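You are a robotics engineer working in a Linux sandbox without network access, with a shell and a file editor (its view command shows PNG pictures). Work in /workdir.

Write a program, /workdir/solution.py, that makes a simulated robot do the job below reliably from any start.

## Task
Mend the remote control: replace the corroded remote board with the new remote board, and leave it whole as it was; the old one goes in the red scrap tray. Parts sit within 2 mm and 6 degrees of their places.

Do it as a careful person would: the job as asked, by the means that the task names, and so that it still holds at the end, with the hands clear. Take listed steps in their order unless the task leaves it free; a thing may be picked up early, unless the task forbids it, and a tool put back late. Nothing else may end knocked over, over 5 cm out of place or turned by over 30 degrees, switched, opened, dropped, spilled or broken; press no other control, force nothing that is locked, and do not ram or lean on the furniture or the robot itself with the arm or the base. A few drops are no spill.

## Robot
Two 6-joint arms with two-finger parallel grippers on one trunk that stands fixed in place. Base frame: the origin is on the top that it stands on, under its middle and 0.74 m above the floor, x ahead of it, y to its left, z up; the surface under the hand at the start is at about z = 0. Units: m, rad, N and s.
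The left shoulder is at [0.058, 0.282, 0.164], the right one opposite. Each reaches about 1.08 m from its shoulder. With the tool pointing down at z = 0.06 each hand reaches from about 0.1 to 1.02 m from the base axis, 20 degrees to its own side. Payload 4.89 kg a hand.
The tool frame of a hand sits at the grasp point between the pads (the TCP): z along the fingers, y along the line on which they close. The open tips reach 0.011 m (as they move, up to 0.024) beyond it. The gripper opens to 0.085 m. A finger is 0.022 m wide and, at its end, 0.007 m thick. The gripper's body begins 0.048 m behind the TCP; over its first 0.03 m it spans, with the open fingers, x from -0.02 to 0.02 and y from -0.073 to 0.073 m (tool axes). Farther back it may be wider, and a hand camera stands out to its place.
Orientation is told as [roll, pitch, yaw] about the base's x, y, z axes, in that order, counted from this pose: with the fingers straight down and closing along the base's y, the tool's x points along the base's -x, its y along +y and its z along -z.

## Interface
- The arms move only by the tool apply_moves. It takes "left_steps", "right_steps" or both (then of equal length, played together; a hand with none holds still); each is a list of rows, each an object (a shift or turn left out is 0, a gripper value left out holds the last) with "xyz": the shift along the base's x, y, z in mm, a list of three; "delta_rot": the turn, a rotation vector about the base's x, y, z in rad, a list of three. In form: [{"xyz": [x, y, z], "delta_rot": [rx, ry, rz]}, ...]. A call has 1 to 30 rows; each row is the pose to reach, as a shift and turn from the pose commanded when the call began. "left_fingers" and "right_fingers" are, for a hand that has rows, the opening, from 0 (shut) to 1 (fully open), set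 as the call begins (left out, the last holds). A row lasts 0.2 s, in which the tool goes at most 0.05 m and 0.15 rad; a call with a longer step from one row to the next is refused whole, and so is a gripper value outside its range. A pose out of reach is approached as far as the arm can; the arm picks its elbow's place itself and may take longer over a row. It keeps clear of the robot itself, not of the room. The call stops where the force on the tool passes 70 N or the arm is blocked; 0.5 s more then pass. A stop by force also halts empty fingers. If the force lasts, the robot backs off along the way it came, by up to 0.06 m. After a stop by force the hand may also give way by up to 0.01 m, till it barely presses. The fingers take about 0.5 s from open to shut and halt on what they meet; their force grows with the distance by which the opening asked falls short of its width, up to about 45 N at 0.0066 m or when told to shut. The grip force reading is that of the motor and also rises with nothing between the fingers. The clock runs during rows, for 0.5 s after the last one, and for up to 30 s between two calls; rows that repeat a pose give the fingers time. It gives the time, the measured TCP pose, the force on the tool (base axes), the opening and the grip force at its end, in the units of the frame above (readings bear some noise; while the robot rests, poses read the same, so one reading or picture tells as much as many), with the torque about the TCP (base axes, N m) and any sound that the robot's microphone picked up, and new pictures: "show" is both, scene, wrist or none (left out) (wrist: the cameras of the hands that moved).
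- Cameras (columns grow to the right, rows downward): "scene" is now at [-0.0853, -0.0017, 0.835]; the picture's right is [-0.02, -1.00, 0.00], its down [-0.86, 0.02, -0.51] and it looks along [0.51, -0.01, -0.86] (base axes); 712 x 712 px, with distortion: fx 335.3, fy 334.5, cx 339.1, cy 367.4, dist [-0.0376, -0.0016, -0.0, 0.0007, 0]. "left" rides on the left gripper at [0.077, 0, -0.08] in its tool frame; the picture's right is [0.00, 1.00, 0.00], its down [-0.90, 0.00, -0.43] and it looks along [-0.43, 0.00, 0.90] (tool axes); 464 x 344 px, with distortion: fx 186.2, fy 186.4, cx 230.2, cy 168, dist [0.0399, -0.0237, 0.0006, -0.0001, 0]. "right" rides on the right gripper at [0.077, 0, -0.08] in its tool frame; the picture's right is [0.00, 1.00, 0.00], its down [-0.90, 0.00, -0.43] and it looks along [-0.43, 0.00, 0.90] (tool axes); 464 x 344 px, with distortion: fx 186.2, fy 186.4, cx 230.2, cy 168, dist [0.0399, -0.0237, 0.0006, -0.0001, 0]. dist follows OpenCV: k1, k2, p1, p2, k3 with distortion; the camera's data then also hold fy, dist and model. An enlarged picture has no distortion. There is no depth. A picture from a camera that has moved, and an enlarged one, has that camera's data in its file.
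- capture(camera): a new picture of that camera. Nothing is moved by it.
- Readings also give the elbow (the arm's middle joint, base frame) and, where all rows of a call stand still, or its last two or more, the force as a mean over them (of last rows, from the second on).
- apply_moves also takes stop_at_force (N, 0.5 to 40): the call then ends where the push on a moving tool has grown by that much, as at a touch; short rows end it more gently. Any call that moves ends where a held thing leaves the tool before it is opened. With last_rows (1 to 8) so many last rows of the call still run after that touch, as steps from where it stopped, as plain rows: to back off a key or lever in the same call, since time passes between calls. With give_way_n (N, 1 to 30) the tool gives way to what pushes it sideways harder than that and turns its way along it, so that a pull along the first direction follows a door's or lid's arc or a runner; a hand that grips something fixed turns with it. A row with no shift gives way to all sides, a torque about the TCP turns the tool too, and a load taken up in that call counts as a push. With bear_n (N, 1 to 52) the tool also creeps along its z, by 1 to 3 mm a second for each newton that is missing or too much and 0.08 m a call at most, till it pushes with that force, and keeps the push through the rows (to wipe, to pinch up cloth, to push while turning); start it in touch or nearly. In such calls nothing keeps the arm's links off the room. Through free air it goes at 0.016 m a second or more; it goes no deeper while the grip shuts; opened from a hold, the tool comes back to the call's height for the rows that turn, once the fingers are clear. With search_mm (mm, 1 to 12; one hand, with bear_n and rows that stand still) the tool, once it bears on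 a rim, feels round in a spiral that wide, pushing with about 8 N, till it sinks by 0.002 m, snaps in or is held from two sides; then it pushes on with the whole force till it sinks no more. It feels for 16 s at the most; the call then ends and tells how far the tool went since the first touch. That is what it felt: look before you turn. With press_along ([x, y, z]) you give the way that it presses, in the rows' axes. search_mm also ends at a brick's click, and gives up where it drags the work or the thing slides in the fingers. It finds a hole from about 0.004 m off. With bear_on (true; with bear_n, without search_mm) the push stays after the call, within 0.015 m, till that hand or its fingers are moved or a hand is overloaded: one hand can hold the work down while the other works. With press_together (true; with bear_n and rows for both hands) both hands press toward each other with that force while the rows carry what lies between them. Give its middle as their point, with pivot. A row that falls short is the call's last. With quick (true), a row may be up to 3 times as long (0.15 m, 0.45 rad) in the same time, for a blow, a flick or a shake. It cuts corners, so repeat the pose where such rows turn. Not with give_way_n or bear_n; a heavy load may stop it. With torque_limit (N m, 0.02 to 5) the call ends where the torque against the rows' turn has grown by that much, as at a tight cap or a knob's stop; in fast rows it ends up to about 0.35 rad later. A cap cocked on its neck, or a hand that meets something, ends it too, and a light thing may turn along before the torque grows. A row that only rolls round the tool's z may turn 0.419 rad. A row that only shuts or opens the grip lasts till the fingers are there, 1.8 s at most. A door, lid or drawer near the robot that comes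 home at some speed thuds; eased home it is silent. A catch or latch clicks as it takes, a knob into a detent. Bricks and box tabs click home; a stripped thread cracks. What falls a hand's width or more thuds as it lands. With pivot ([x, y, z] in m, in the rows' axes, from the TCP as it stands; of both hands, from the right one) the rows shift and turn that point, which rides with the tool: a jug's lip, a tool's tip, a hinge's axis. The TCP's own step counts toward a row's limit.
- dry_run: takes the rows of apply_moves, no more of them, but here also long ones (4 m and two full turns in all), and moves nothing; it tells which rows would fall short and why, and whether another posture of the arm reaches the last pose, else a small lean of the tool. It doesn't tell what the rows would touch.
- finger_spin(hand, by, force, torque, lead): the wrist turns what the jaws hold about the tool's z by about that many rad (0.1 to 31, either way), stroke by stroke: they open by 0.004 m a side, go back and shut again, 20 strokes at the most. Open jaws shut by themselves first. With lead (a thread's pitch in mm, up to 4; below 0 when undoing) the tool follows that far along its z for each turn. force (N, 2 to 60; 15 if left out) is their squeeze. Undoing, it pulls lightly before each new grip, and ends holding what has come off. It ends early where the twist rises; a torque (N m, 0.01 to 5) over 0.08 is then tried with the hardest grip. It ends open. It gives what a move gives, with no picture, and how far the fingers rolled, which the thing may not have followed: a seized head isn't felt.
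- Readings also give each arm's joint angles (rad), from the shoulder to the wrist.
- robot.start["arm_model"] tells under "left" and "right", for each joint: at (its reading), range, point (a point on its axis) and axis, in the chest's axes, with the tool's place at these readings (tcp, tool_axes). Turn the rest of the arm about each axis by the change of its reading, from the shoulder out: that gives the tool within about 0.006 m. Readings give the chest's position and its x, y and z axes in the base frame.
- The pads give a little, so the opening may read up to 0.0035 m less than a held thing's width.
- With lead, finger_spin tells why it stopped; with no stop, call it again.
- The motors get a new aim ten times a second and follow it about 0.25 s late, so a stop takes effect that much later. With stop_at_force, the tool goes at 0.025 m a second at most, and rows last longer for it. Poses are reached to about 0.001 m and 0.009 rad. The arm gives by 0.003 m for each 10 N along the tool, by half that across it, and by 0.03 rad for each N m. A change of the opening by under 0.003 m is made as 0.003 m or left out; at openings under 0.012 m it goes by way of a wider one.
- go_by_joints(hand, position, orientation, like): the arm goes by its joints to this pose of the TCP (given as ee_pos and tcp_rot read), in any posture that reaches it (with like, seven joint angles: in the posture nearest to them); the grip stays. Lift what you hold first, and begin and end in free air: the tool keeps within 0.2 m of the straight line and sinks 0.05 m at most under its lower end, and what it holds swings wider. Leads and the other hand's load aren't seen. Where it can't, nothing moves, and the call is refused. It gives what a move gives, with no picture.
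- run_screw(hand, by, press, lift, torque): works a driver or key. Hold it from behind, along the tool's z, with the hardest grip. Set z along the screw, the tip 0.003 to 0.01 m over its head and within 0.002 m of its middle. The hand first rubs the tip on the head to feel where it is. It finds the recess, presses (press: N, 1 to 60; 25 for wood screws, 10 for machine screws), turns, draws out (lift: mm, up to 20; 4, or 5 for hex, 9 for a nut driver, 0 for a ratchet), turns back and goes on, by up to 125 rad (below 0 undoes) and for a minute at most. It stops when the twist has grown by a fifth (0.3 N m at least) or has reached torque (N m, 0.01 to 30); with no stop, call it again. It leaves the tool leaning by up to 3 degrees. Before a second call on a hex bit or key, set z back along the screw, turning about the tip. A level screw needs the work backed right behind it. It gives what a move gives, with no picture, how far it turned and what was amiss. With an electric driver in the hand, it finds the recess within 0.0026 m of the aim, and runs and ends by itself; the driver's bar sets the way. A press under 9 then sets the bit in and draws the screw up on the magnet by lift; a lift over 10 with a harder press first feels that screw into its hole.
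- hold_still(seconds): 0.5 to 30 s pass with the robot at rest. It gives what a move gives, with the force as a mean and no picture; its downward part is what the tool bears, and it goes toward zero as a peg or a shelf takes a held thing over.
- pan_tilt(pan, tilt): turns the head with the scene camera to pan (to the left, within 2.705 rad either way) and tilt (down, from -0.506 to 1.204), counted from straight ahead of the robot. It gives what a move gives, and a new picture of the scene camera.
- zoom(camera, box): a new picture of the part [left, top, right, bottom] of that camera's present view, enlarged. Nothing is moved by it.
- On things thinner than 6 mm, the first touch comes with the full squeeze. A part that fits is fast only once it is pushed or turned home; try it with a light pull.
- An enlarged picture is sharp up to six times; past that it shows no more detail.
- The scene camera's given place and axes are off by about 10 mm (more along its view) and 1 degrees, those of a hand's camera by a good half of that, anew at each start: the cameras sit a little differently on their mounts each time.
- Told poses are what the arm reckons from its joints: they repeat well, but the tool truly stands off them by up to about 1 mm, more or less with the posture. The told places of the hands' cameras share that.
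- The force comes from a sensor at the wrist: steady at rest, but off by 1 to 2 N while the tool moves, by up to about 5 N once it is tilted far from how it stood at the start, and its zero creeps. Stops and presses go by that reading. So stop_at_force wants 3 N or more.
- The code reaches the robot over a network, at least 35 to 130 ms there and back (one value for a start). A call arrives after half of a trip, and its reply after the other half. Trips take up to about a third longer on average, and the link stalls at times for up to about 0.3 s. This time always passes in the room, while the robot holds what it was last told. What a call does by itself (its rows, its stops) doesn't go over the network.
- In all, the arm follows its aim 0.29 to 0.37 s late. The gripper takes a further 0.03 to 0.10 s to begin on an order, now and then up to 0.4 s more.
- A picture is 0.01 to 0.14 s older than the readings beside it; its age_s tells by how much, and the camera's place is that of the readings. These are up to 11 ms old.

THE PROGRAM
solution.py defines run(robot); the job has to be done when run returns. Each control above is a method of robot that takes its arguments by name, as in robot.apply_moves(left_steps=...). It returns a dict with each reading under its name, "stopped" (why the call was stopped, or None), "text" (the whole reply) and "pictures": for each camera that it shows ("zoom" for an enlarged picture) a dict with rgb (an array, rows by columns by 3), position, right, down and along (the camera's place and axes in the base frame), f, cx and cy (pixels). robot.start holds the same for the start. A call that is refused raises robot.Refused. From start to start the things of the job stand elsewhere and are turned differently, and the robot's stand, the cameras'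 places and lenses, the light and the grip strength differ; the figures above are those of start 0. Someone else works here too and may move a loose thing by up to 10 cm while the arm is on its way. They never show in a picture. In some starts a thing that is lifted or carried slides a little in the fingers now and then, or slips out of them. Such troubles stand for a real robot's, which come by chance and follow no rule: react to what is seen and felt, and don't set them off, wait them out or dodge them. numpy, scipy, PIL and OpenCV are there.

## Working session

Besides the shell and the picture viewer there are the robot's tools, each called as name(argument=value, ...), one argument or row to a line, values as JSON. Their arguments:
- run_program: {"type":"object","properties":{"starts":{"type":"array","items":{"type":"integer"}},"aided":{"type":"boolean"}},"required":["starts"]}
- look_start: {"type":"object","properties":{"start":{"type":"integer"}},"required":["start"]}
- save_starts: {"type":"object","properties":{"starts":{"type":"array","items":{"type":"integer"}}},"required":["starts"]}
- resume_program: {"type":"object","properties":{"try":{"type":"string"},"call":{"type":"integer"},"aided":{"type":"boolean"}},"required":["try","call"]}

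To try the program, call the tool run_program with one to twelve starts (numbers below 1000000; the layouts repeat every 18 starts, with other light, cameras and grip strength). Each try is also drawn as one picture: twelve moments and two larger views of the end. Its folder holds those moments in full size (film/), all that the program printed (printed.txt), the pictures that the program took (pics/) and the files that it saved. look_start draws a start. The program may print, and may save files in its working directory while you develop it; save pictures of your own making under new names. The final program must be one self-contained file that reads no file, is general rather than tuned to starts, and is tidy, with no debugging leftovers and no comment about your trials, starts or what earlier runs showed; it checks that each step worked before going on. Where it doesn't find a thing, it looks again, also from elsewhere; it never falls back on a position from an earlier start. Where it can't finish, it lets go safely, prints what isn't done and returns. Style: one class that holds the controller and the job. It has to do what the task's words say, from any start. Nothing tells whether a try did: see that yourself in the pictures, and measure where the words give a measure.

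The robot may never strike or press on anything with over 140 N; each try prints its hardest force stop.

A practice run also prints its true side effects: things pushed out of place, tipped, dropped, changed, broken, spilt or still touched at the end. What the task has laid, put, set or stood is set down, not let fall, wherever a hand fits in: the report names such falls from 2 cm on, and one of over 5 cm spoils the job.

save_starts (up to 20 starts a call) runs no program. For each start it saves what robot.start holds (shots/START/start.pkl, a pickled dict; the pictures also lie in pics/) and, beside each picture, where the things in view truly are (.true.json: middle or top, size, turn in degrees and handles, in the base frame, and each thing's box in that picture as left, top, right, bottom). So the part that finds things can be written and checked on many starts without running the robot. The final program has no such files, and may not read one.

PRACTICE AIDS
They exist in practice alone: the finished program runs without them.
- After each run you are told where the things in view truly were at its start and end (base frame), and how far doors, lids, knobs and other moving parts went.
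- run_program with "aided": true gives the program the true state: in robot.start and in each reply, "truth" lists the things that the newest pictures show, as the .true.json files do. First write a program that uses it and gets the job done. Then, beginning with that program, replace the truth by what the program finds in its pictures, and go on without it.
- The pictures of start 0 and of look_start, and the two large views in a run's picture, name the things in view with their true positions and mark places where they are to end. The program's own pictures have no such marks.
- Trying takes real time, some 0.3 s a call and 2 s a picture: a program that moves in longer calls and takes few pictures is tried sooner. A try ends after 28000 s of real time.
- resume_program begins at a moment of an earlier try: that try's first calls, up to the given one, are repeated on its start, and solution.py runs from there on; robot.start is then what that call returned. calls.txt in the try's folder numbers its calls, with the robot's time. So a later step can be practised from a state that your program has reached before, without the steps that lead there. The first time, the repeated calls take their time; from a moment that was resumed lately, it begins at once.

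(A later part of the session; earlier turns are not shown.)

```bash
        view.boxes.append((view.tool, (-0.038, -0.04, -0.075), (0.025, 0.04, -0.046)))
        if self.held:
            self.measure_hold(view)
            corner = SIZE[self.held] * (0.5, 0.5, 1) + (MM, MM, 0)
            view.boxes.append((self.held_pose(), corner * (-1, -1, 0), corner))
        return view

    def measure_hold(self, view):
        shape, guess = self.shapes[self.held], self.held_pose()
        if self.held == "keypad":
            squash = min(1, self.opening(self.hand) / SIZE["keypad"][1])
            shape = SimpleNamespace(**{**vars(shape), "points": shape.points * (1, squash, 1)})
        elif self.opening(self.hand) < SIZE[self.held][1] - 2.5 * MM:
            self.lose_part()
        pivot = np.diag([1.0, 1.0, 1.0, 1.0])
        pivot[:3, 3] = view.tool[:3, 3]
        for pitch in (0, 0.1, -0.1, 0.2, -0.2, 0.35, -0.35):
            tipped = guess @ self.pose(turn=(0, pitch, 0))
            for place, quality in self.find(shape, tipped, view, (0.025, 0.002), [0], LOOSE):
                if quality > 0.6 and abs(self.apply(inv(view.tool), place[:3, 3])[1]) < 2 * MM:
                    self.in_hand = inv(view.tool) @ place
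                    return
        self.lose_part()

    def locate(self, name, freedom=None):
        """Find a thing with the hand's camera; if it has gone, search for it first. Gives the view."""
        for attempt in range(3):
            place = self.level(self.places[name])
            place[2, 3] = self.floor
            if self.held:
                beside = 0.085 if name == "scrap tray" else 0.06
                aim = self.facing(place, self.held_pose())
                toward = np.sign(self.apply(inv(aim), (0.33, 0.0, 0.0))[1]) or 1
                self.carry(aim @ self.pose((0.035, beside * toward, CARRY_HEIGHT)))
            else:
                aim = place if name in ("remote", "body") else self.facing(place, self.heading())
                height = LOOK_HEIGHT + 0.03 * attempt + (0.02 if self.mount[0, 3] == 0 else 0)
                self.travel(self.tool_at(aim @ self.pose((0.025, 0, height)), FULL_OPENING), FULL_OPENING)
            view = self.look()
            if self.track(name, view, freedom):
                return view
            if not self.search(name, view, self.places[name]):
                self.search_from_above(name)
        raise RuntimeError(f"cannot find the {name}")

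    def heading(self):
        return self.pose(turn=(0, 0, -self.side() * 1.2))

    def search_from_above(self, name):
        self.park(self.hand)
        if not any(self.search(name, view) for view in self.overviews()):
            raise RuntimeError(f"cannot find the {name}")

    def overviews(self):
        """Enlarged pictures of the work zone from the head, turned a little further for each."""
        x0, x1, y0, y1 = WORK_ZONE
        for pan in (0.0, 0.25, -0.25):
            self.reply = self.robot.pan_tilt(pan=pan, tilt=1.1)
            whole = self.view_of(self.reply["pictures"]["scene"])
            pixels = self.project(whole, np.array([(x, y, 0) for x in (x0, x1) for y in (y0, y1)]))
            box = np.clip(np.r_[pixels.min(0), pixels.max(0)], 0, min(whole.image.shape[:2]))
            yield self.view_of(self.robot.zoom(camera="scene", box=box.astype(int).tolist())["pictures"]["zoom"])

    def heights(self, name):
        """The heights at which a thing may lie."""
        levels = (0, SIZE["rest"][2], SEAT["new board"]) if name in GRIP else (0,)
        return [self.floor + level for level in levels]

    def search(self, name, view, near=None):
        """Look for a thing in any position, around a place or in the whole work zone."""
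        x0, x1, y0, y1 = WORK_ZONE
        middle, span = ((x0 + x1) / 2, (y0 + y1) / 2), ((x1 - x0) / 2, (y1 - y0) / 2)
        if near is not None:
            middle, span = near[:2, 3], (0.13, 0.13)
        kind = self.kind(name)
        cell = 5 * MM if kind == "job board" else 2 * MM
        full = 2 * np.pi if kind in ("remote", "body", "keypad") else np.pi
        turns = np.arange(0, full, 4 * cell / SIZE[kind][0])
        heights = self.heights(name) if near is not None else [np.mean(self.heights(name))]
        found = [hit for z in heights
                 for hit in self.find(self.shapes[kind], self.pose((*middle, z)), view, span, turns, LOOSE, cell, 6)]
        if not self.accept(name, found, 0.5):
            return False
        if name == "remote" and not hasattr(self, "first_sight"):
            self.first_sight = self.places[name]
        return True

    def find_rests(self, view):
        board = self.places["job board"]
        found = self.find(self.shapes["rest"], board, view, SIZE["job board"][:2] / 2, [0], LOOSE, 1.5 * MM, 8)
        rests = []
        for place, quality in found:
            if quality > 0.7 and all(norm((place - other)[:2, 3]) > 0.04 for other in rests):
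                rests.append(place)
        self.places.update({f"rest {index}": place for index, place in enumerate(rests)})

    def track(self, name, view, freedom=None):
        """Find a thing within a few centimetres of where it is thought to be."""
        if freedom is None:
            freedom = LOOSE if name in GRIP else STANDING
        guess = self.level(self.places[name])
        own = [guess[2, 3]] if name in GRIP or freedom is LOOSE else [self.floor]
        for z in own + self.heights(name):
            guess[2, 3] = z
            found = self.find(self.shapes[self.kind(name)], guess, view, (0.03, 0.03),
                              np.arange(-3, 4) * 0.025, freedom)
            if self.accept(name, found, 0.6):
                return True
        return False

    def refine(self, name, view, freedom):
        """Measure a thing afresh that should not have moved; fails if it has."""
        known = self.places[name]
        found = self.find(self.shapes[name], known, view, (0.018, 0.004), [0], freedom)
        return bool(found) and norm((found[0][0] - known)[:3, 3]) < 3 * MM and self.accept(name, found, 0.6)

    def accept(self, name, found, needed):
        place, quality = max(found, key=lambda hit: hit[1], default=(None, 0))
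        if quality < needed:
            return False
        if name in self.places and name not in ("remote", "body", "keypad"):
            place = self.facing(place, self.places[name])
        self.places[name] = place
        return True

    # ------------------------------------------------------------------ fitting edges to pictures

    @staticmethod
    def view_of(picture, mount=np.eye(4)):
        told = np.eye(4)
        axes = np.column_stack([picture["right"], picture["down"], picture["along"]])
        told[:3, :3], told[:3, 3] = Rotation.from_matrix(axes).as_matrix(), picture["position"]
        return SimpleNamespace(
            told=told, pose=told @ mount, boxes=[], dist=picture.get("dist", np.zeros(5)),
            focal=np.array([picture["f"], picture.get("fy", picture["f"])]),
            centre=np.array([picture["cx"], picture["cy"]]),
            image=cv2.GaussianBlur(picture["rgb"].astype(np.float32), (0, 0), 0.7))

    @staticmethod
    def project(view, points, camera=None):
        camera = view.pose if camera is None else camera
        local = (points - camera[:3, 3]) @ camera[:3, :3]
        x, y = (local[..., i] / np.maximum(local[..., 2], MM) for i in (0, 1))
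        k1, k2, p1, p2, k3 = view.dist
        r2 = np.minimum(x * x + y * y, 3.0)
        gain = 1 + r2 * (k1 + r2 * (k2 + r2 * k3))
        bent = np.stack([x * gain + 2 * p1 * x * y + p2 * (r2 + 2 * x * x),
                         y * gain + 2 * p2 * x * y + p1 * (r2 + 2 * y * y)], -1)
        return bent * view.focal + view.centre

    @staticmethod
    def sample(image, pixels):
        return cv2.remap(image, pixels.astype(np.float32), None, cv2.INTER_LINEAR,
                         borderMode=cv2.BORDER_REPLICATE)

    def visible(self, view, points, pixels):
        """Which points lie in the picture and behind neither the gripper nor its load."""
        seen = ((pixels > 3) & (pixels < np.array(view.image.shape[1::-1]) - 4)).all(-1)
        for frame, low, high in view.boxes:
            eye = self.apply(inv(frame), view.pose[:3, 3])
            ray = self.apply(inv(frame), points) - eye + 1e-9
            a, b = (low - eye) / ray, (high - eye) / ray
            enter, leave = np.minimum(a, b).max(-1), np.maximum(a, b).min(-1)
            seen &= (enter > leave) | (enter > 1) | (leave < 0)
        return seen

    def silhouette(self, shape, place, view):
        """Of the levels of each edge sample, the one that lies outermost as the camera sees it."""
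        eye = self.apply(inv(place), view.pose[:3, 3])
        outward = np.cross(np.cross((0, 0, 1), shape.normals), shape.points[:, 0] - eye)
        outward *= np.sign((outward * shape.normals).sum(1))[:, None]
        level = np.einsum("nkj,nj->nk", shape.points, outward).argmax(1)
        return shape.points[np.arange(len(level)), level]

    def match(self, shape, place, view, reach):
        """For each edge sample, the likeliest edge in the picture within so many pixels across it."""
        points = self.silhouette(shape, place, view)
        pixels, along, out = (self.project(view, self.apply(place, points + 1e-4 * step))
                              for step in (0, np.cross((0, 0, 1), shape.normals), shape.normals))
        along = (along - pixels) / (norm(along - pixels, axis=1, keepdims=True) + 1e-12)
        across = along[:, ::-1] * (1, -1)
        across *= np.sign((across * (out - pixels)).sum(1))[:, None]
        steps = np.arange(-reach - 1.5, reach + 1.6, 0.5)
        line = pixels[:, None] + across[:, None] * steps[:, None]
        colours = np.mean([self.sample(view.image, line + k * along[:, None]) for k in (-1, 0, 1)], 0)
        profile = np.einsum("nsj,nj->ns", colours, shape.cues)
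        slope = profile[:, 4:] - profile[:, :-4]
        before, here, after, steps = slope[:, :-2], slope[:, 1:-1], slope[:, 2:], steps[3:-3]
        contrast = here / (colours[:, 3:-3].max(2) + 12)
        merit = np.minimum(contrast, 0.6) * np.exp(-0.5 * (steps / (0.8 * reach)) ** 2)
        merit *= (here >= before) & (here > after) & (contrast > 0.07)
        best = np.arange(len(points)), merit.argmax(1)
        offset = steps[best[1]] + 0.25 * ((before - after) / np.minimum(before - 2 * here + after, -1e-6))[best]
        seen = self.visible(view, self.apply(place, points), pixels)
        hit = seen & (merit[best] > 0)
        return SimpleNamespace(
            points=points[hit], across=across[hit], pixels=(pixels + across * offset[:, None])[hit],
            weights=np.minimum(contrast[best] / 0.25, 1)[hit], seen=seen, close=hit & (np.abs(offset) < 1))

    def misfit(self, found, place, view, camera=None):
        pixels = self.project(view, self.apply(place, found.points), camera)
        return ((pixels - found.pixels) * found.across).sum(1)

    def fit(self, shape, guess, view, freedom):
        """Pull a model on to the picture's edges. Gives its pose and the share of edges that agree."""
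        place = guess
        for reach in (6, 4, 3, 2, 2, 2):
            found = self.match(shape, place, view, reach)
            for _ in range(3):
                error = self.misfit(found, place, view)
                slopes = np.array([(self.misfit(found, self.nudged(place, step), view) - error) / 1e-5
                                   for step in np.eye(6) * 1e-5])
                weighted = slopes * found.weights / (1 + (4 * error / reach) ** 2) ** 2
                strayed = self.vector(inv(guess) @ place)
                place = self.nudged(place, -np.linalg.solve(
                    weighted @ slopes.T + np.diag(freedom ** -2), weighted @ error + strayed / freedom ** 2))
        found = self.match(shape, place, view, 2)
        shares = [found.close[group].sum() / max(found.seen[group].sum(), 0.25 * group.sum())
                  for group in (shape.outer, ~shape.outer) if group.any()]
        return place, 0.5 * (min(shares) + np.mean(shares))

    def find(self, shape, around, view, span, turns, freedom, cell=MM, count=3):
        """Slide and turn a model in the plane of a pose, and fit it where it agrees best."""
        height = shape.points[:, 0, 2].mean()
        margin = int(norm(shape.points[..., :2], axis=-1).max() / cell * 1.25) + 2
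        nx, ny = (int(half / cell) for half in span)
        x, y = np.meshgrid(*(np.arange(-n - margin, n + margin + 1) * cell for n in (nx, ny)))
        plane = self.apply(around, np.dstack([x, y, np.full_like(x, height)]))
        pixels = self.project(view, plane)
        flat = cv2.GaussianBlur(self.sample(view.image, pixels), (0, 0), 0.8)
        slopes = np.array(np.gradient(flat, axis=(1, 0))) / (flat.max(2, keepdims=True) + 12)
        slopes *= self.visible(view, plane, pixels)[..., None]
        fields = {}
        for cue in map(tuple, np.unique(shape.cues, axis=0)):
            slope = slopes @ np.float32(cue)
            fields[cue] = slope / np.sqrt((slope ** 2).sum(0) + 0.04 ** 2)
        eye = self.apply(inv(around), view.pose[:3, 3])
        some = np.linspace(0, len(shape.cues) - 1, min(len(shape.cues), 130)).astype(int)
        best = np.full((2 * ny + 1, 2 * nx + 1), -np.inf, np.float32)
        best_turn = np.zeros_like(best)
        for turn in turns:
            turned = self.pose(turn=(0, 0, turn))
            rays = self.apply(turned, self.silhouette(shape, around @ turned, view)[some]) - eye
            cells = (eye + rays * (height - eye[2]) / rays[:, 2:])[:, :2] / cell + margin
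            cells = np.clip(np.round(cells).astype(int), 0, 2 * margin)
            normals = np.float32(self.apply(turned, shape.normals[some]))
            score = np.zeros_like(best)
            for (i, j), normal, cue in zip(cells, normals, shape.cues[some]):
                window = fields[tuple(cue)][:, j:j + 2 * ny + 1, i:i + 2 * nx + 1]
                score += normal[0] * window[0] + normal[1] * window[1]
            best_turn[score > best] = turn
            best = np.maximum(best, score)
        peaks = np.argwhere(best >= cv2.dilate(best, np.ones((7, 7))))
        peaks = peaks[np.argsort(-best[tuple(peaks.T)])][:count]
        guesses = [around @ self.pose(((i - nx) * cell, (j - ny) * cell, 0), (0, 0, best_turn[j, i]))
                   for j, i in peaks]
        return sorted((self.fit(shape, guess, view, freedom) for guess in guesses), key=lambda hit: -hit[1])

    # ------------------------------------------------------------------ models of the things (mm)

    @staticmethod
    def contour(cue, size, levels, counts, radius=0.0, centre=(0, 0), outer=True):
        """Edge samples round a rounded rectangle, at levels given as (height, inset).

        counts tells how many lie on each end, on each side and on each corner.
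        """
        half = np.array(size) / 2 - radius
        samples = []
        for quarter in range(4):
            angle = quarter * np.pi / 2
            normal = np.array([np.cos(angle), np.sin(angle)])
            out, along = normal * half, normal[::-1] * (-1, 1) * half
            count = counts[quarter % 2]
            samples += [(out + along * ((2 * k + 1) / count - 1), normal) for k in range(count)]
            arc = [angle + (k + 0.5) / counts[2] * np.pi / 2 for k in range(counts[2])]
            samples += [(out + along, np.array([np.cos(a), np.sin(a)])) for a in arc]
        return [([(*(centre + point + normal * (radius - inset)), z) for z, inset in (levels * 4)[:4]],
                 (*normal, 0), CUES[cue], outer) for point, normal in samples]

    def build_shapes(self):
        contour = self.contour
        grid = [(14.5 * i, 12.5 * j) for i in range(-3, 4) for j in (-1, 0, 1)]

        def pattern(cue, size, z):
            return [s for centre in grid for s in contour(cue, size, [(z, 0)], (2, 2, 0), 0, centre, False)]

        def pin_holes(z):
            return [s for x in (-57.5, 57.5)
                    for s in contour("hole", (3.6, 3.6), [(z, 0)], (0, 0, 2), 1.8, (x, 0), False)]

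        def keys(low, top):
            colours = {"red": grid[2], "green": grid[-3], "yellow": grid[-2], "blue": grid[-1]}
            return [s for cue, centre in colours.items() for s in contour(
                cue, (6.7, 6.4), [(top - 2, 0), (low, 0), (top, 2)], (2, 2, 0), 1.5, centre, False)]

        def rim(z):
            return contour("pale", (142.8, 50), [(z + 11.9, 0), (z, 0)], (12, 40, 3), 5.6)

        board = contour("laminate", (130, 38), [(1.6, 0)], (12, 36, 0), 2)
        shell = contour("black", (184.6, 50), [(13, 0), (1.2, 0), (0, 1.2)], (16, 55, 3), 6.3, (20, 0))
        cover = contour("black", (39.3, 50), [(22.5, 0), (25.6, 1.3), (27, 4.5), (1.2, 0)], (10, 8, 2), 6.3, (92.6, 0))
        shell = [s for s in shell if s[0][0][0] < 60]
        cover = [s for s in cover if s[0][0][0] > 82]
        shapes = {
            "job board": contour("blue", (600, 240), [(0, 0)], (20, 45, 0), 12),
            "scrap tray": contour("red", (170, 85), [(17.5, 0), (0, 2)], (14, 28, 3), 8),
            "rest": contour("black", (100, 20), [(7, 0), (8, 1), (1, 0)], (8, 24, 0), 1.5),
            "body": shell + cover,
            "remote": rim(13) + cover + keys(24.9, 30),
            "face plate": rim(0) + pattern("hole", (8.7, 8), 11.9),
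            "keypad": contour("pale", (130, 38.1), [(2, 0), (0, 0)], (12, 36, 0), 1.5) + pin_holes(2) + keys(2, 10),
            "old board": board + pattern("pad on brown", (8.15, 7.45), 1.7),
            "new board": board + pattern("pad on green", (8.15, 7.45), 1.7)}
        for name, samples in shapes.items():
            points, normals, cues, outer = map(np.array, zip(*samples))
            shapes[name] = SimpleNamespace(points=points * MM, normals=normals, cues=cues, outer=outer)
        return shapes

    # ------------------------------------------------------------------ geometry

    @staticmethod
    def kind(name):
        return "rest" if name.startswith("rest") else name

    @staticmethod
    def pose(shift=(0, 0, 0), turn=(0, 0, 0)):
        matrix = np.eye(4)
        matrix[:3, :3], matrix[:3, 3] = Rotation.from_rotvec(turn).as_matrix(), shift
        return matrix

    @staticmethod
    def vector(place):
        return np.r_[place[:3, 3], Rotation.from_matrix(place[:3, :3]).as_rotvec()]

    @staticmethod
    def apply(place, points):
        return np.asarray(points) @ place[:3, :3].T + place[:3, 3]

    def nudged(self, place, step):
        return place @ self.pose(step[:3], step[3:])

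    def raised(self, place, height):
        return self.pose((0, 0, height)) @ place

    def level(self, place):
        return self.pose(place[:3, 3], (0, 0, np.arctan2(place[1, 0], place[0, 0])))

    def facing(self, place, other):
        """A symmetric thing's pose, turned half round if it then points more nearly like another."""
        return place if place[:3, 0] @ other[:3, 0] >= 0 else place @ self.pose(turn=(0, 0, np.pi))

    @staticmethod
    def corners(name):
        return np.array([SIZE[name] * (x, y, 0) for x in (-0.5, 0.5) for y in (-0.5, 0.5)])

    @staticmethod
    def grid(length, width):
        return np.array([(x * length, y * width, 0) for x in np.linspace(-0.5, 0.5, 15)
                         for y in np.linspace(-0.5, 0.5, 7)])

    def footprint(self, name):
        return self.apply(self.places[name], self.grid(*SIZE[name][:2]))

    def distance_to(self, name, points):
        """How far points lie outside a thing's outline, seen from above; below 0 inside it."""
        middle = (BODY_MIDDLE if name in ("remote", "body") else 0, 0)
        local = self.apply(inv(self.level(self.places[name])), points)[:, :2] - middle
        return (np.abs(local) - SIZE[self.kind(name)][:2] / 2).max(1)


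def run(robot):
    RemoteMender(robot).mend()
EOF
cat > dev/t_scene.py <<'EOF'
import sys,time,pickle,json; sys.path.insert(0,'/workdir/dev')
from main import *
class R: pass
for i in range(18):
    r=R(); r.start=pickle.load(open(f'/workdir/shots/{i}/start.pkl','rb')); m=RemoteMender(r)
    pic=dict(r.start['pictures']['scene'])
    v=m.view_of(pic); t=time.time()
    T={t['name']:t for t in json.load(open(f'/workdir/shots/{i}/pics/000_scene.true.json'))['things']}
    out=[]
    for n,tn in (('job board','job board'),('remote','face plate'),('new board','new remote board'),('scrap tray','scrap tray')):
        ok=m.search(n,v)
        out.append(f"{n}:"+(str(((m.places[n][:2,3]-T[tn]['centre'][:2])*1000).round()) if ok and tn in T else str(ok)))
    if 'job board' in m.places: m.find_rests(v)
    print(i,out,len(m.places),round(time.time()-t,1))
EOF
python3 dev/t_scene.py
```

```text
0 ['job board:[-11.  17.]', 'remote:[-5. 16.]', 'new board:[-4. 19.]', 'scrap tray:[-1. 24.]'] 7 3.4
1 ['job board:[-1.  8.]', 'remote:[17. 12.]', 'new board:[4. 8.]', 'scrap tray:[ 8. 15.]'] 6 3.3
2 ['job board:[19.  8.]', 'remote:[23.  8.]', 'new board:[20.  6.]', 'scrap tray:True'] 7 3.3
3 ['job board:[ -8. -22.]', 'remote:[ -6. -22.]', 'new board:[-13. -18.]', 'scrap tray:[-11. -22.]'] 6 3.3
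4 ['job board:[ 2. -9.]', 'remote:[ 3. -9.]', 'new board:[-9. -9.]', 'scrap tray:[  2. -12.]'] 7 3.3
5 ['job board:[3. 8.]', 'remote:[6. 8.]', 'new board:[2. 9.]', 'scrap tray:True'] 7 3.3
6 ['job board:True', 'remote:[13.  9.]', 'new board:[ 6. 13.]', 'scrap tray:[12.  9.]'] 6 3.3
7 ['job board:True', 'remote:[-13.   8.]', 'new board:[-21.  11.]', 'scrap tray:[-12.  10.]'] 7 3.3
8 ['job board:[-20.  16.]', 'remote:[-19.  15.]', 'new board:[-19.  17.]', 'scrap tray:[-17.  19.]'] 7 3.3
9 ['job board:[-15.  16.]', 'remote:[-8. 17.]', 'new board:[-15.  17.]', 'scrap tray:[-11.  18.]'] 6 3.3
10 ['job board:[11. -1.]', 'remote:[12.  0.]', 'new board:[5. 1.]', 'scrap tray:[13.  1.]'] 7 3.3
11 ['job board:[3. 8.]', 'remote:[6. 7.]', 'new board:[ 7. 11.]', 'scrap tray:[ 3. 11.]'] 6 3.3
12 ['job board:[-15.   5.]', 'remote:[-9.  5.]', 'new board:[-17.   7.]', 'scrap tray:[-15.   6.]'] 7 3.3
13 ['job board:[-17.  -0.]', 'remote:[-13.   1.]', 'new board:[-20.   0.]', 'scrap tray:True'] 7 3.3
14 ['job board:[2. 5.]', 'remote:[9. 4.]', 'new board:[4. 5.]', 'scrap tray:[4. 7.]'] 6 3.3
15 ['job board:True', 'remote:[-7. -5.]', 'new board:[-15.  -4.]', 'scrap tray:[-2. -5.]'] 7 3.3
16 ['job board:[-16.  12.]', 'remote:[-10.  12.]', 'new board:[-13.  11.]', 'scrap tray:[-10.  17.]'] 6 3.3
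17 ['job board:[13.  8.]', 'remote:[13.  8.]', 'new board:[15.  8.]', 'scrap tray:[15.  9.]'] 6 3.5
```

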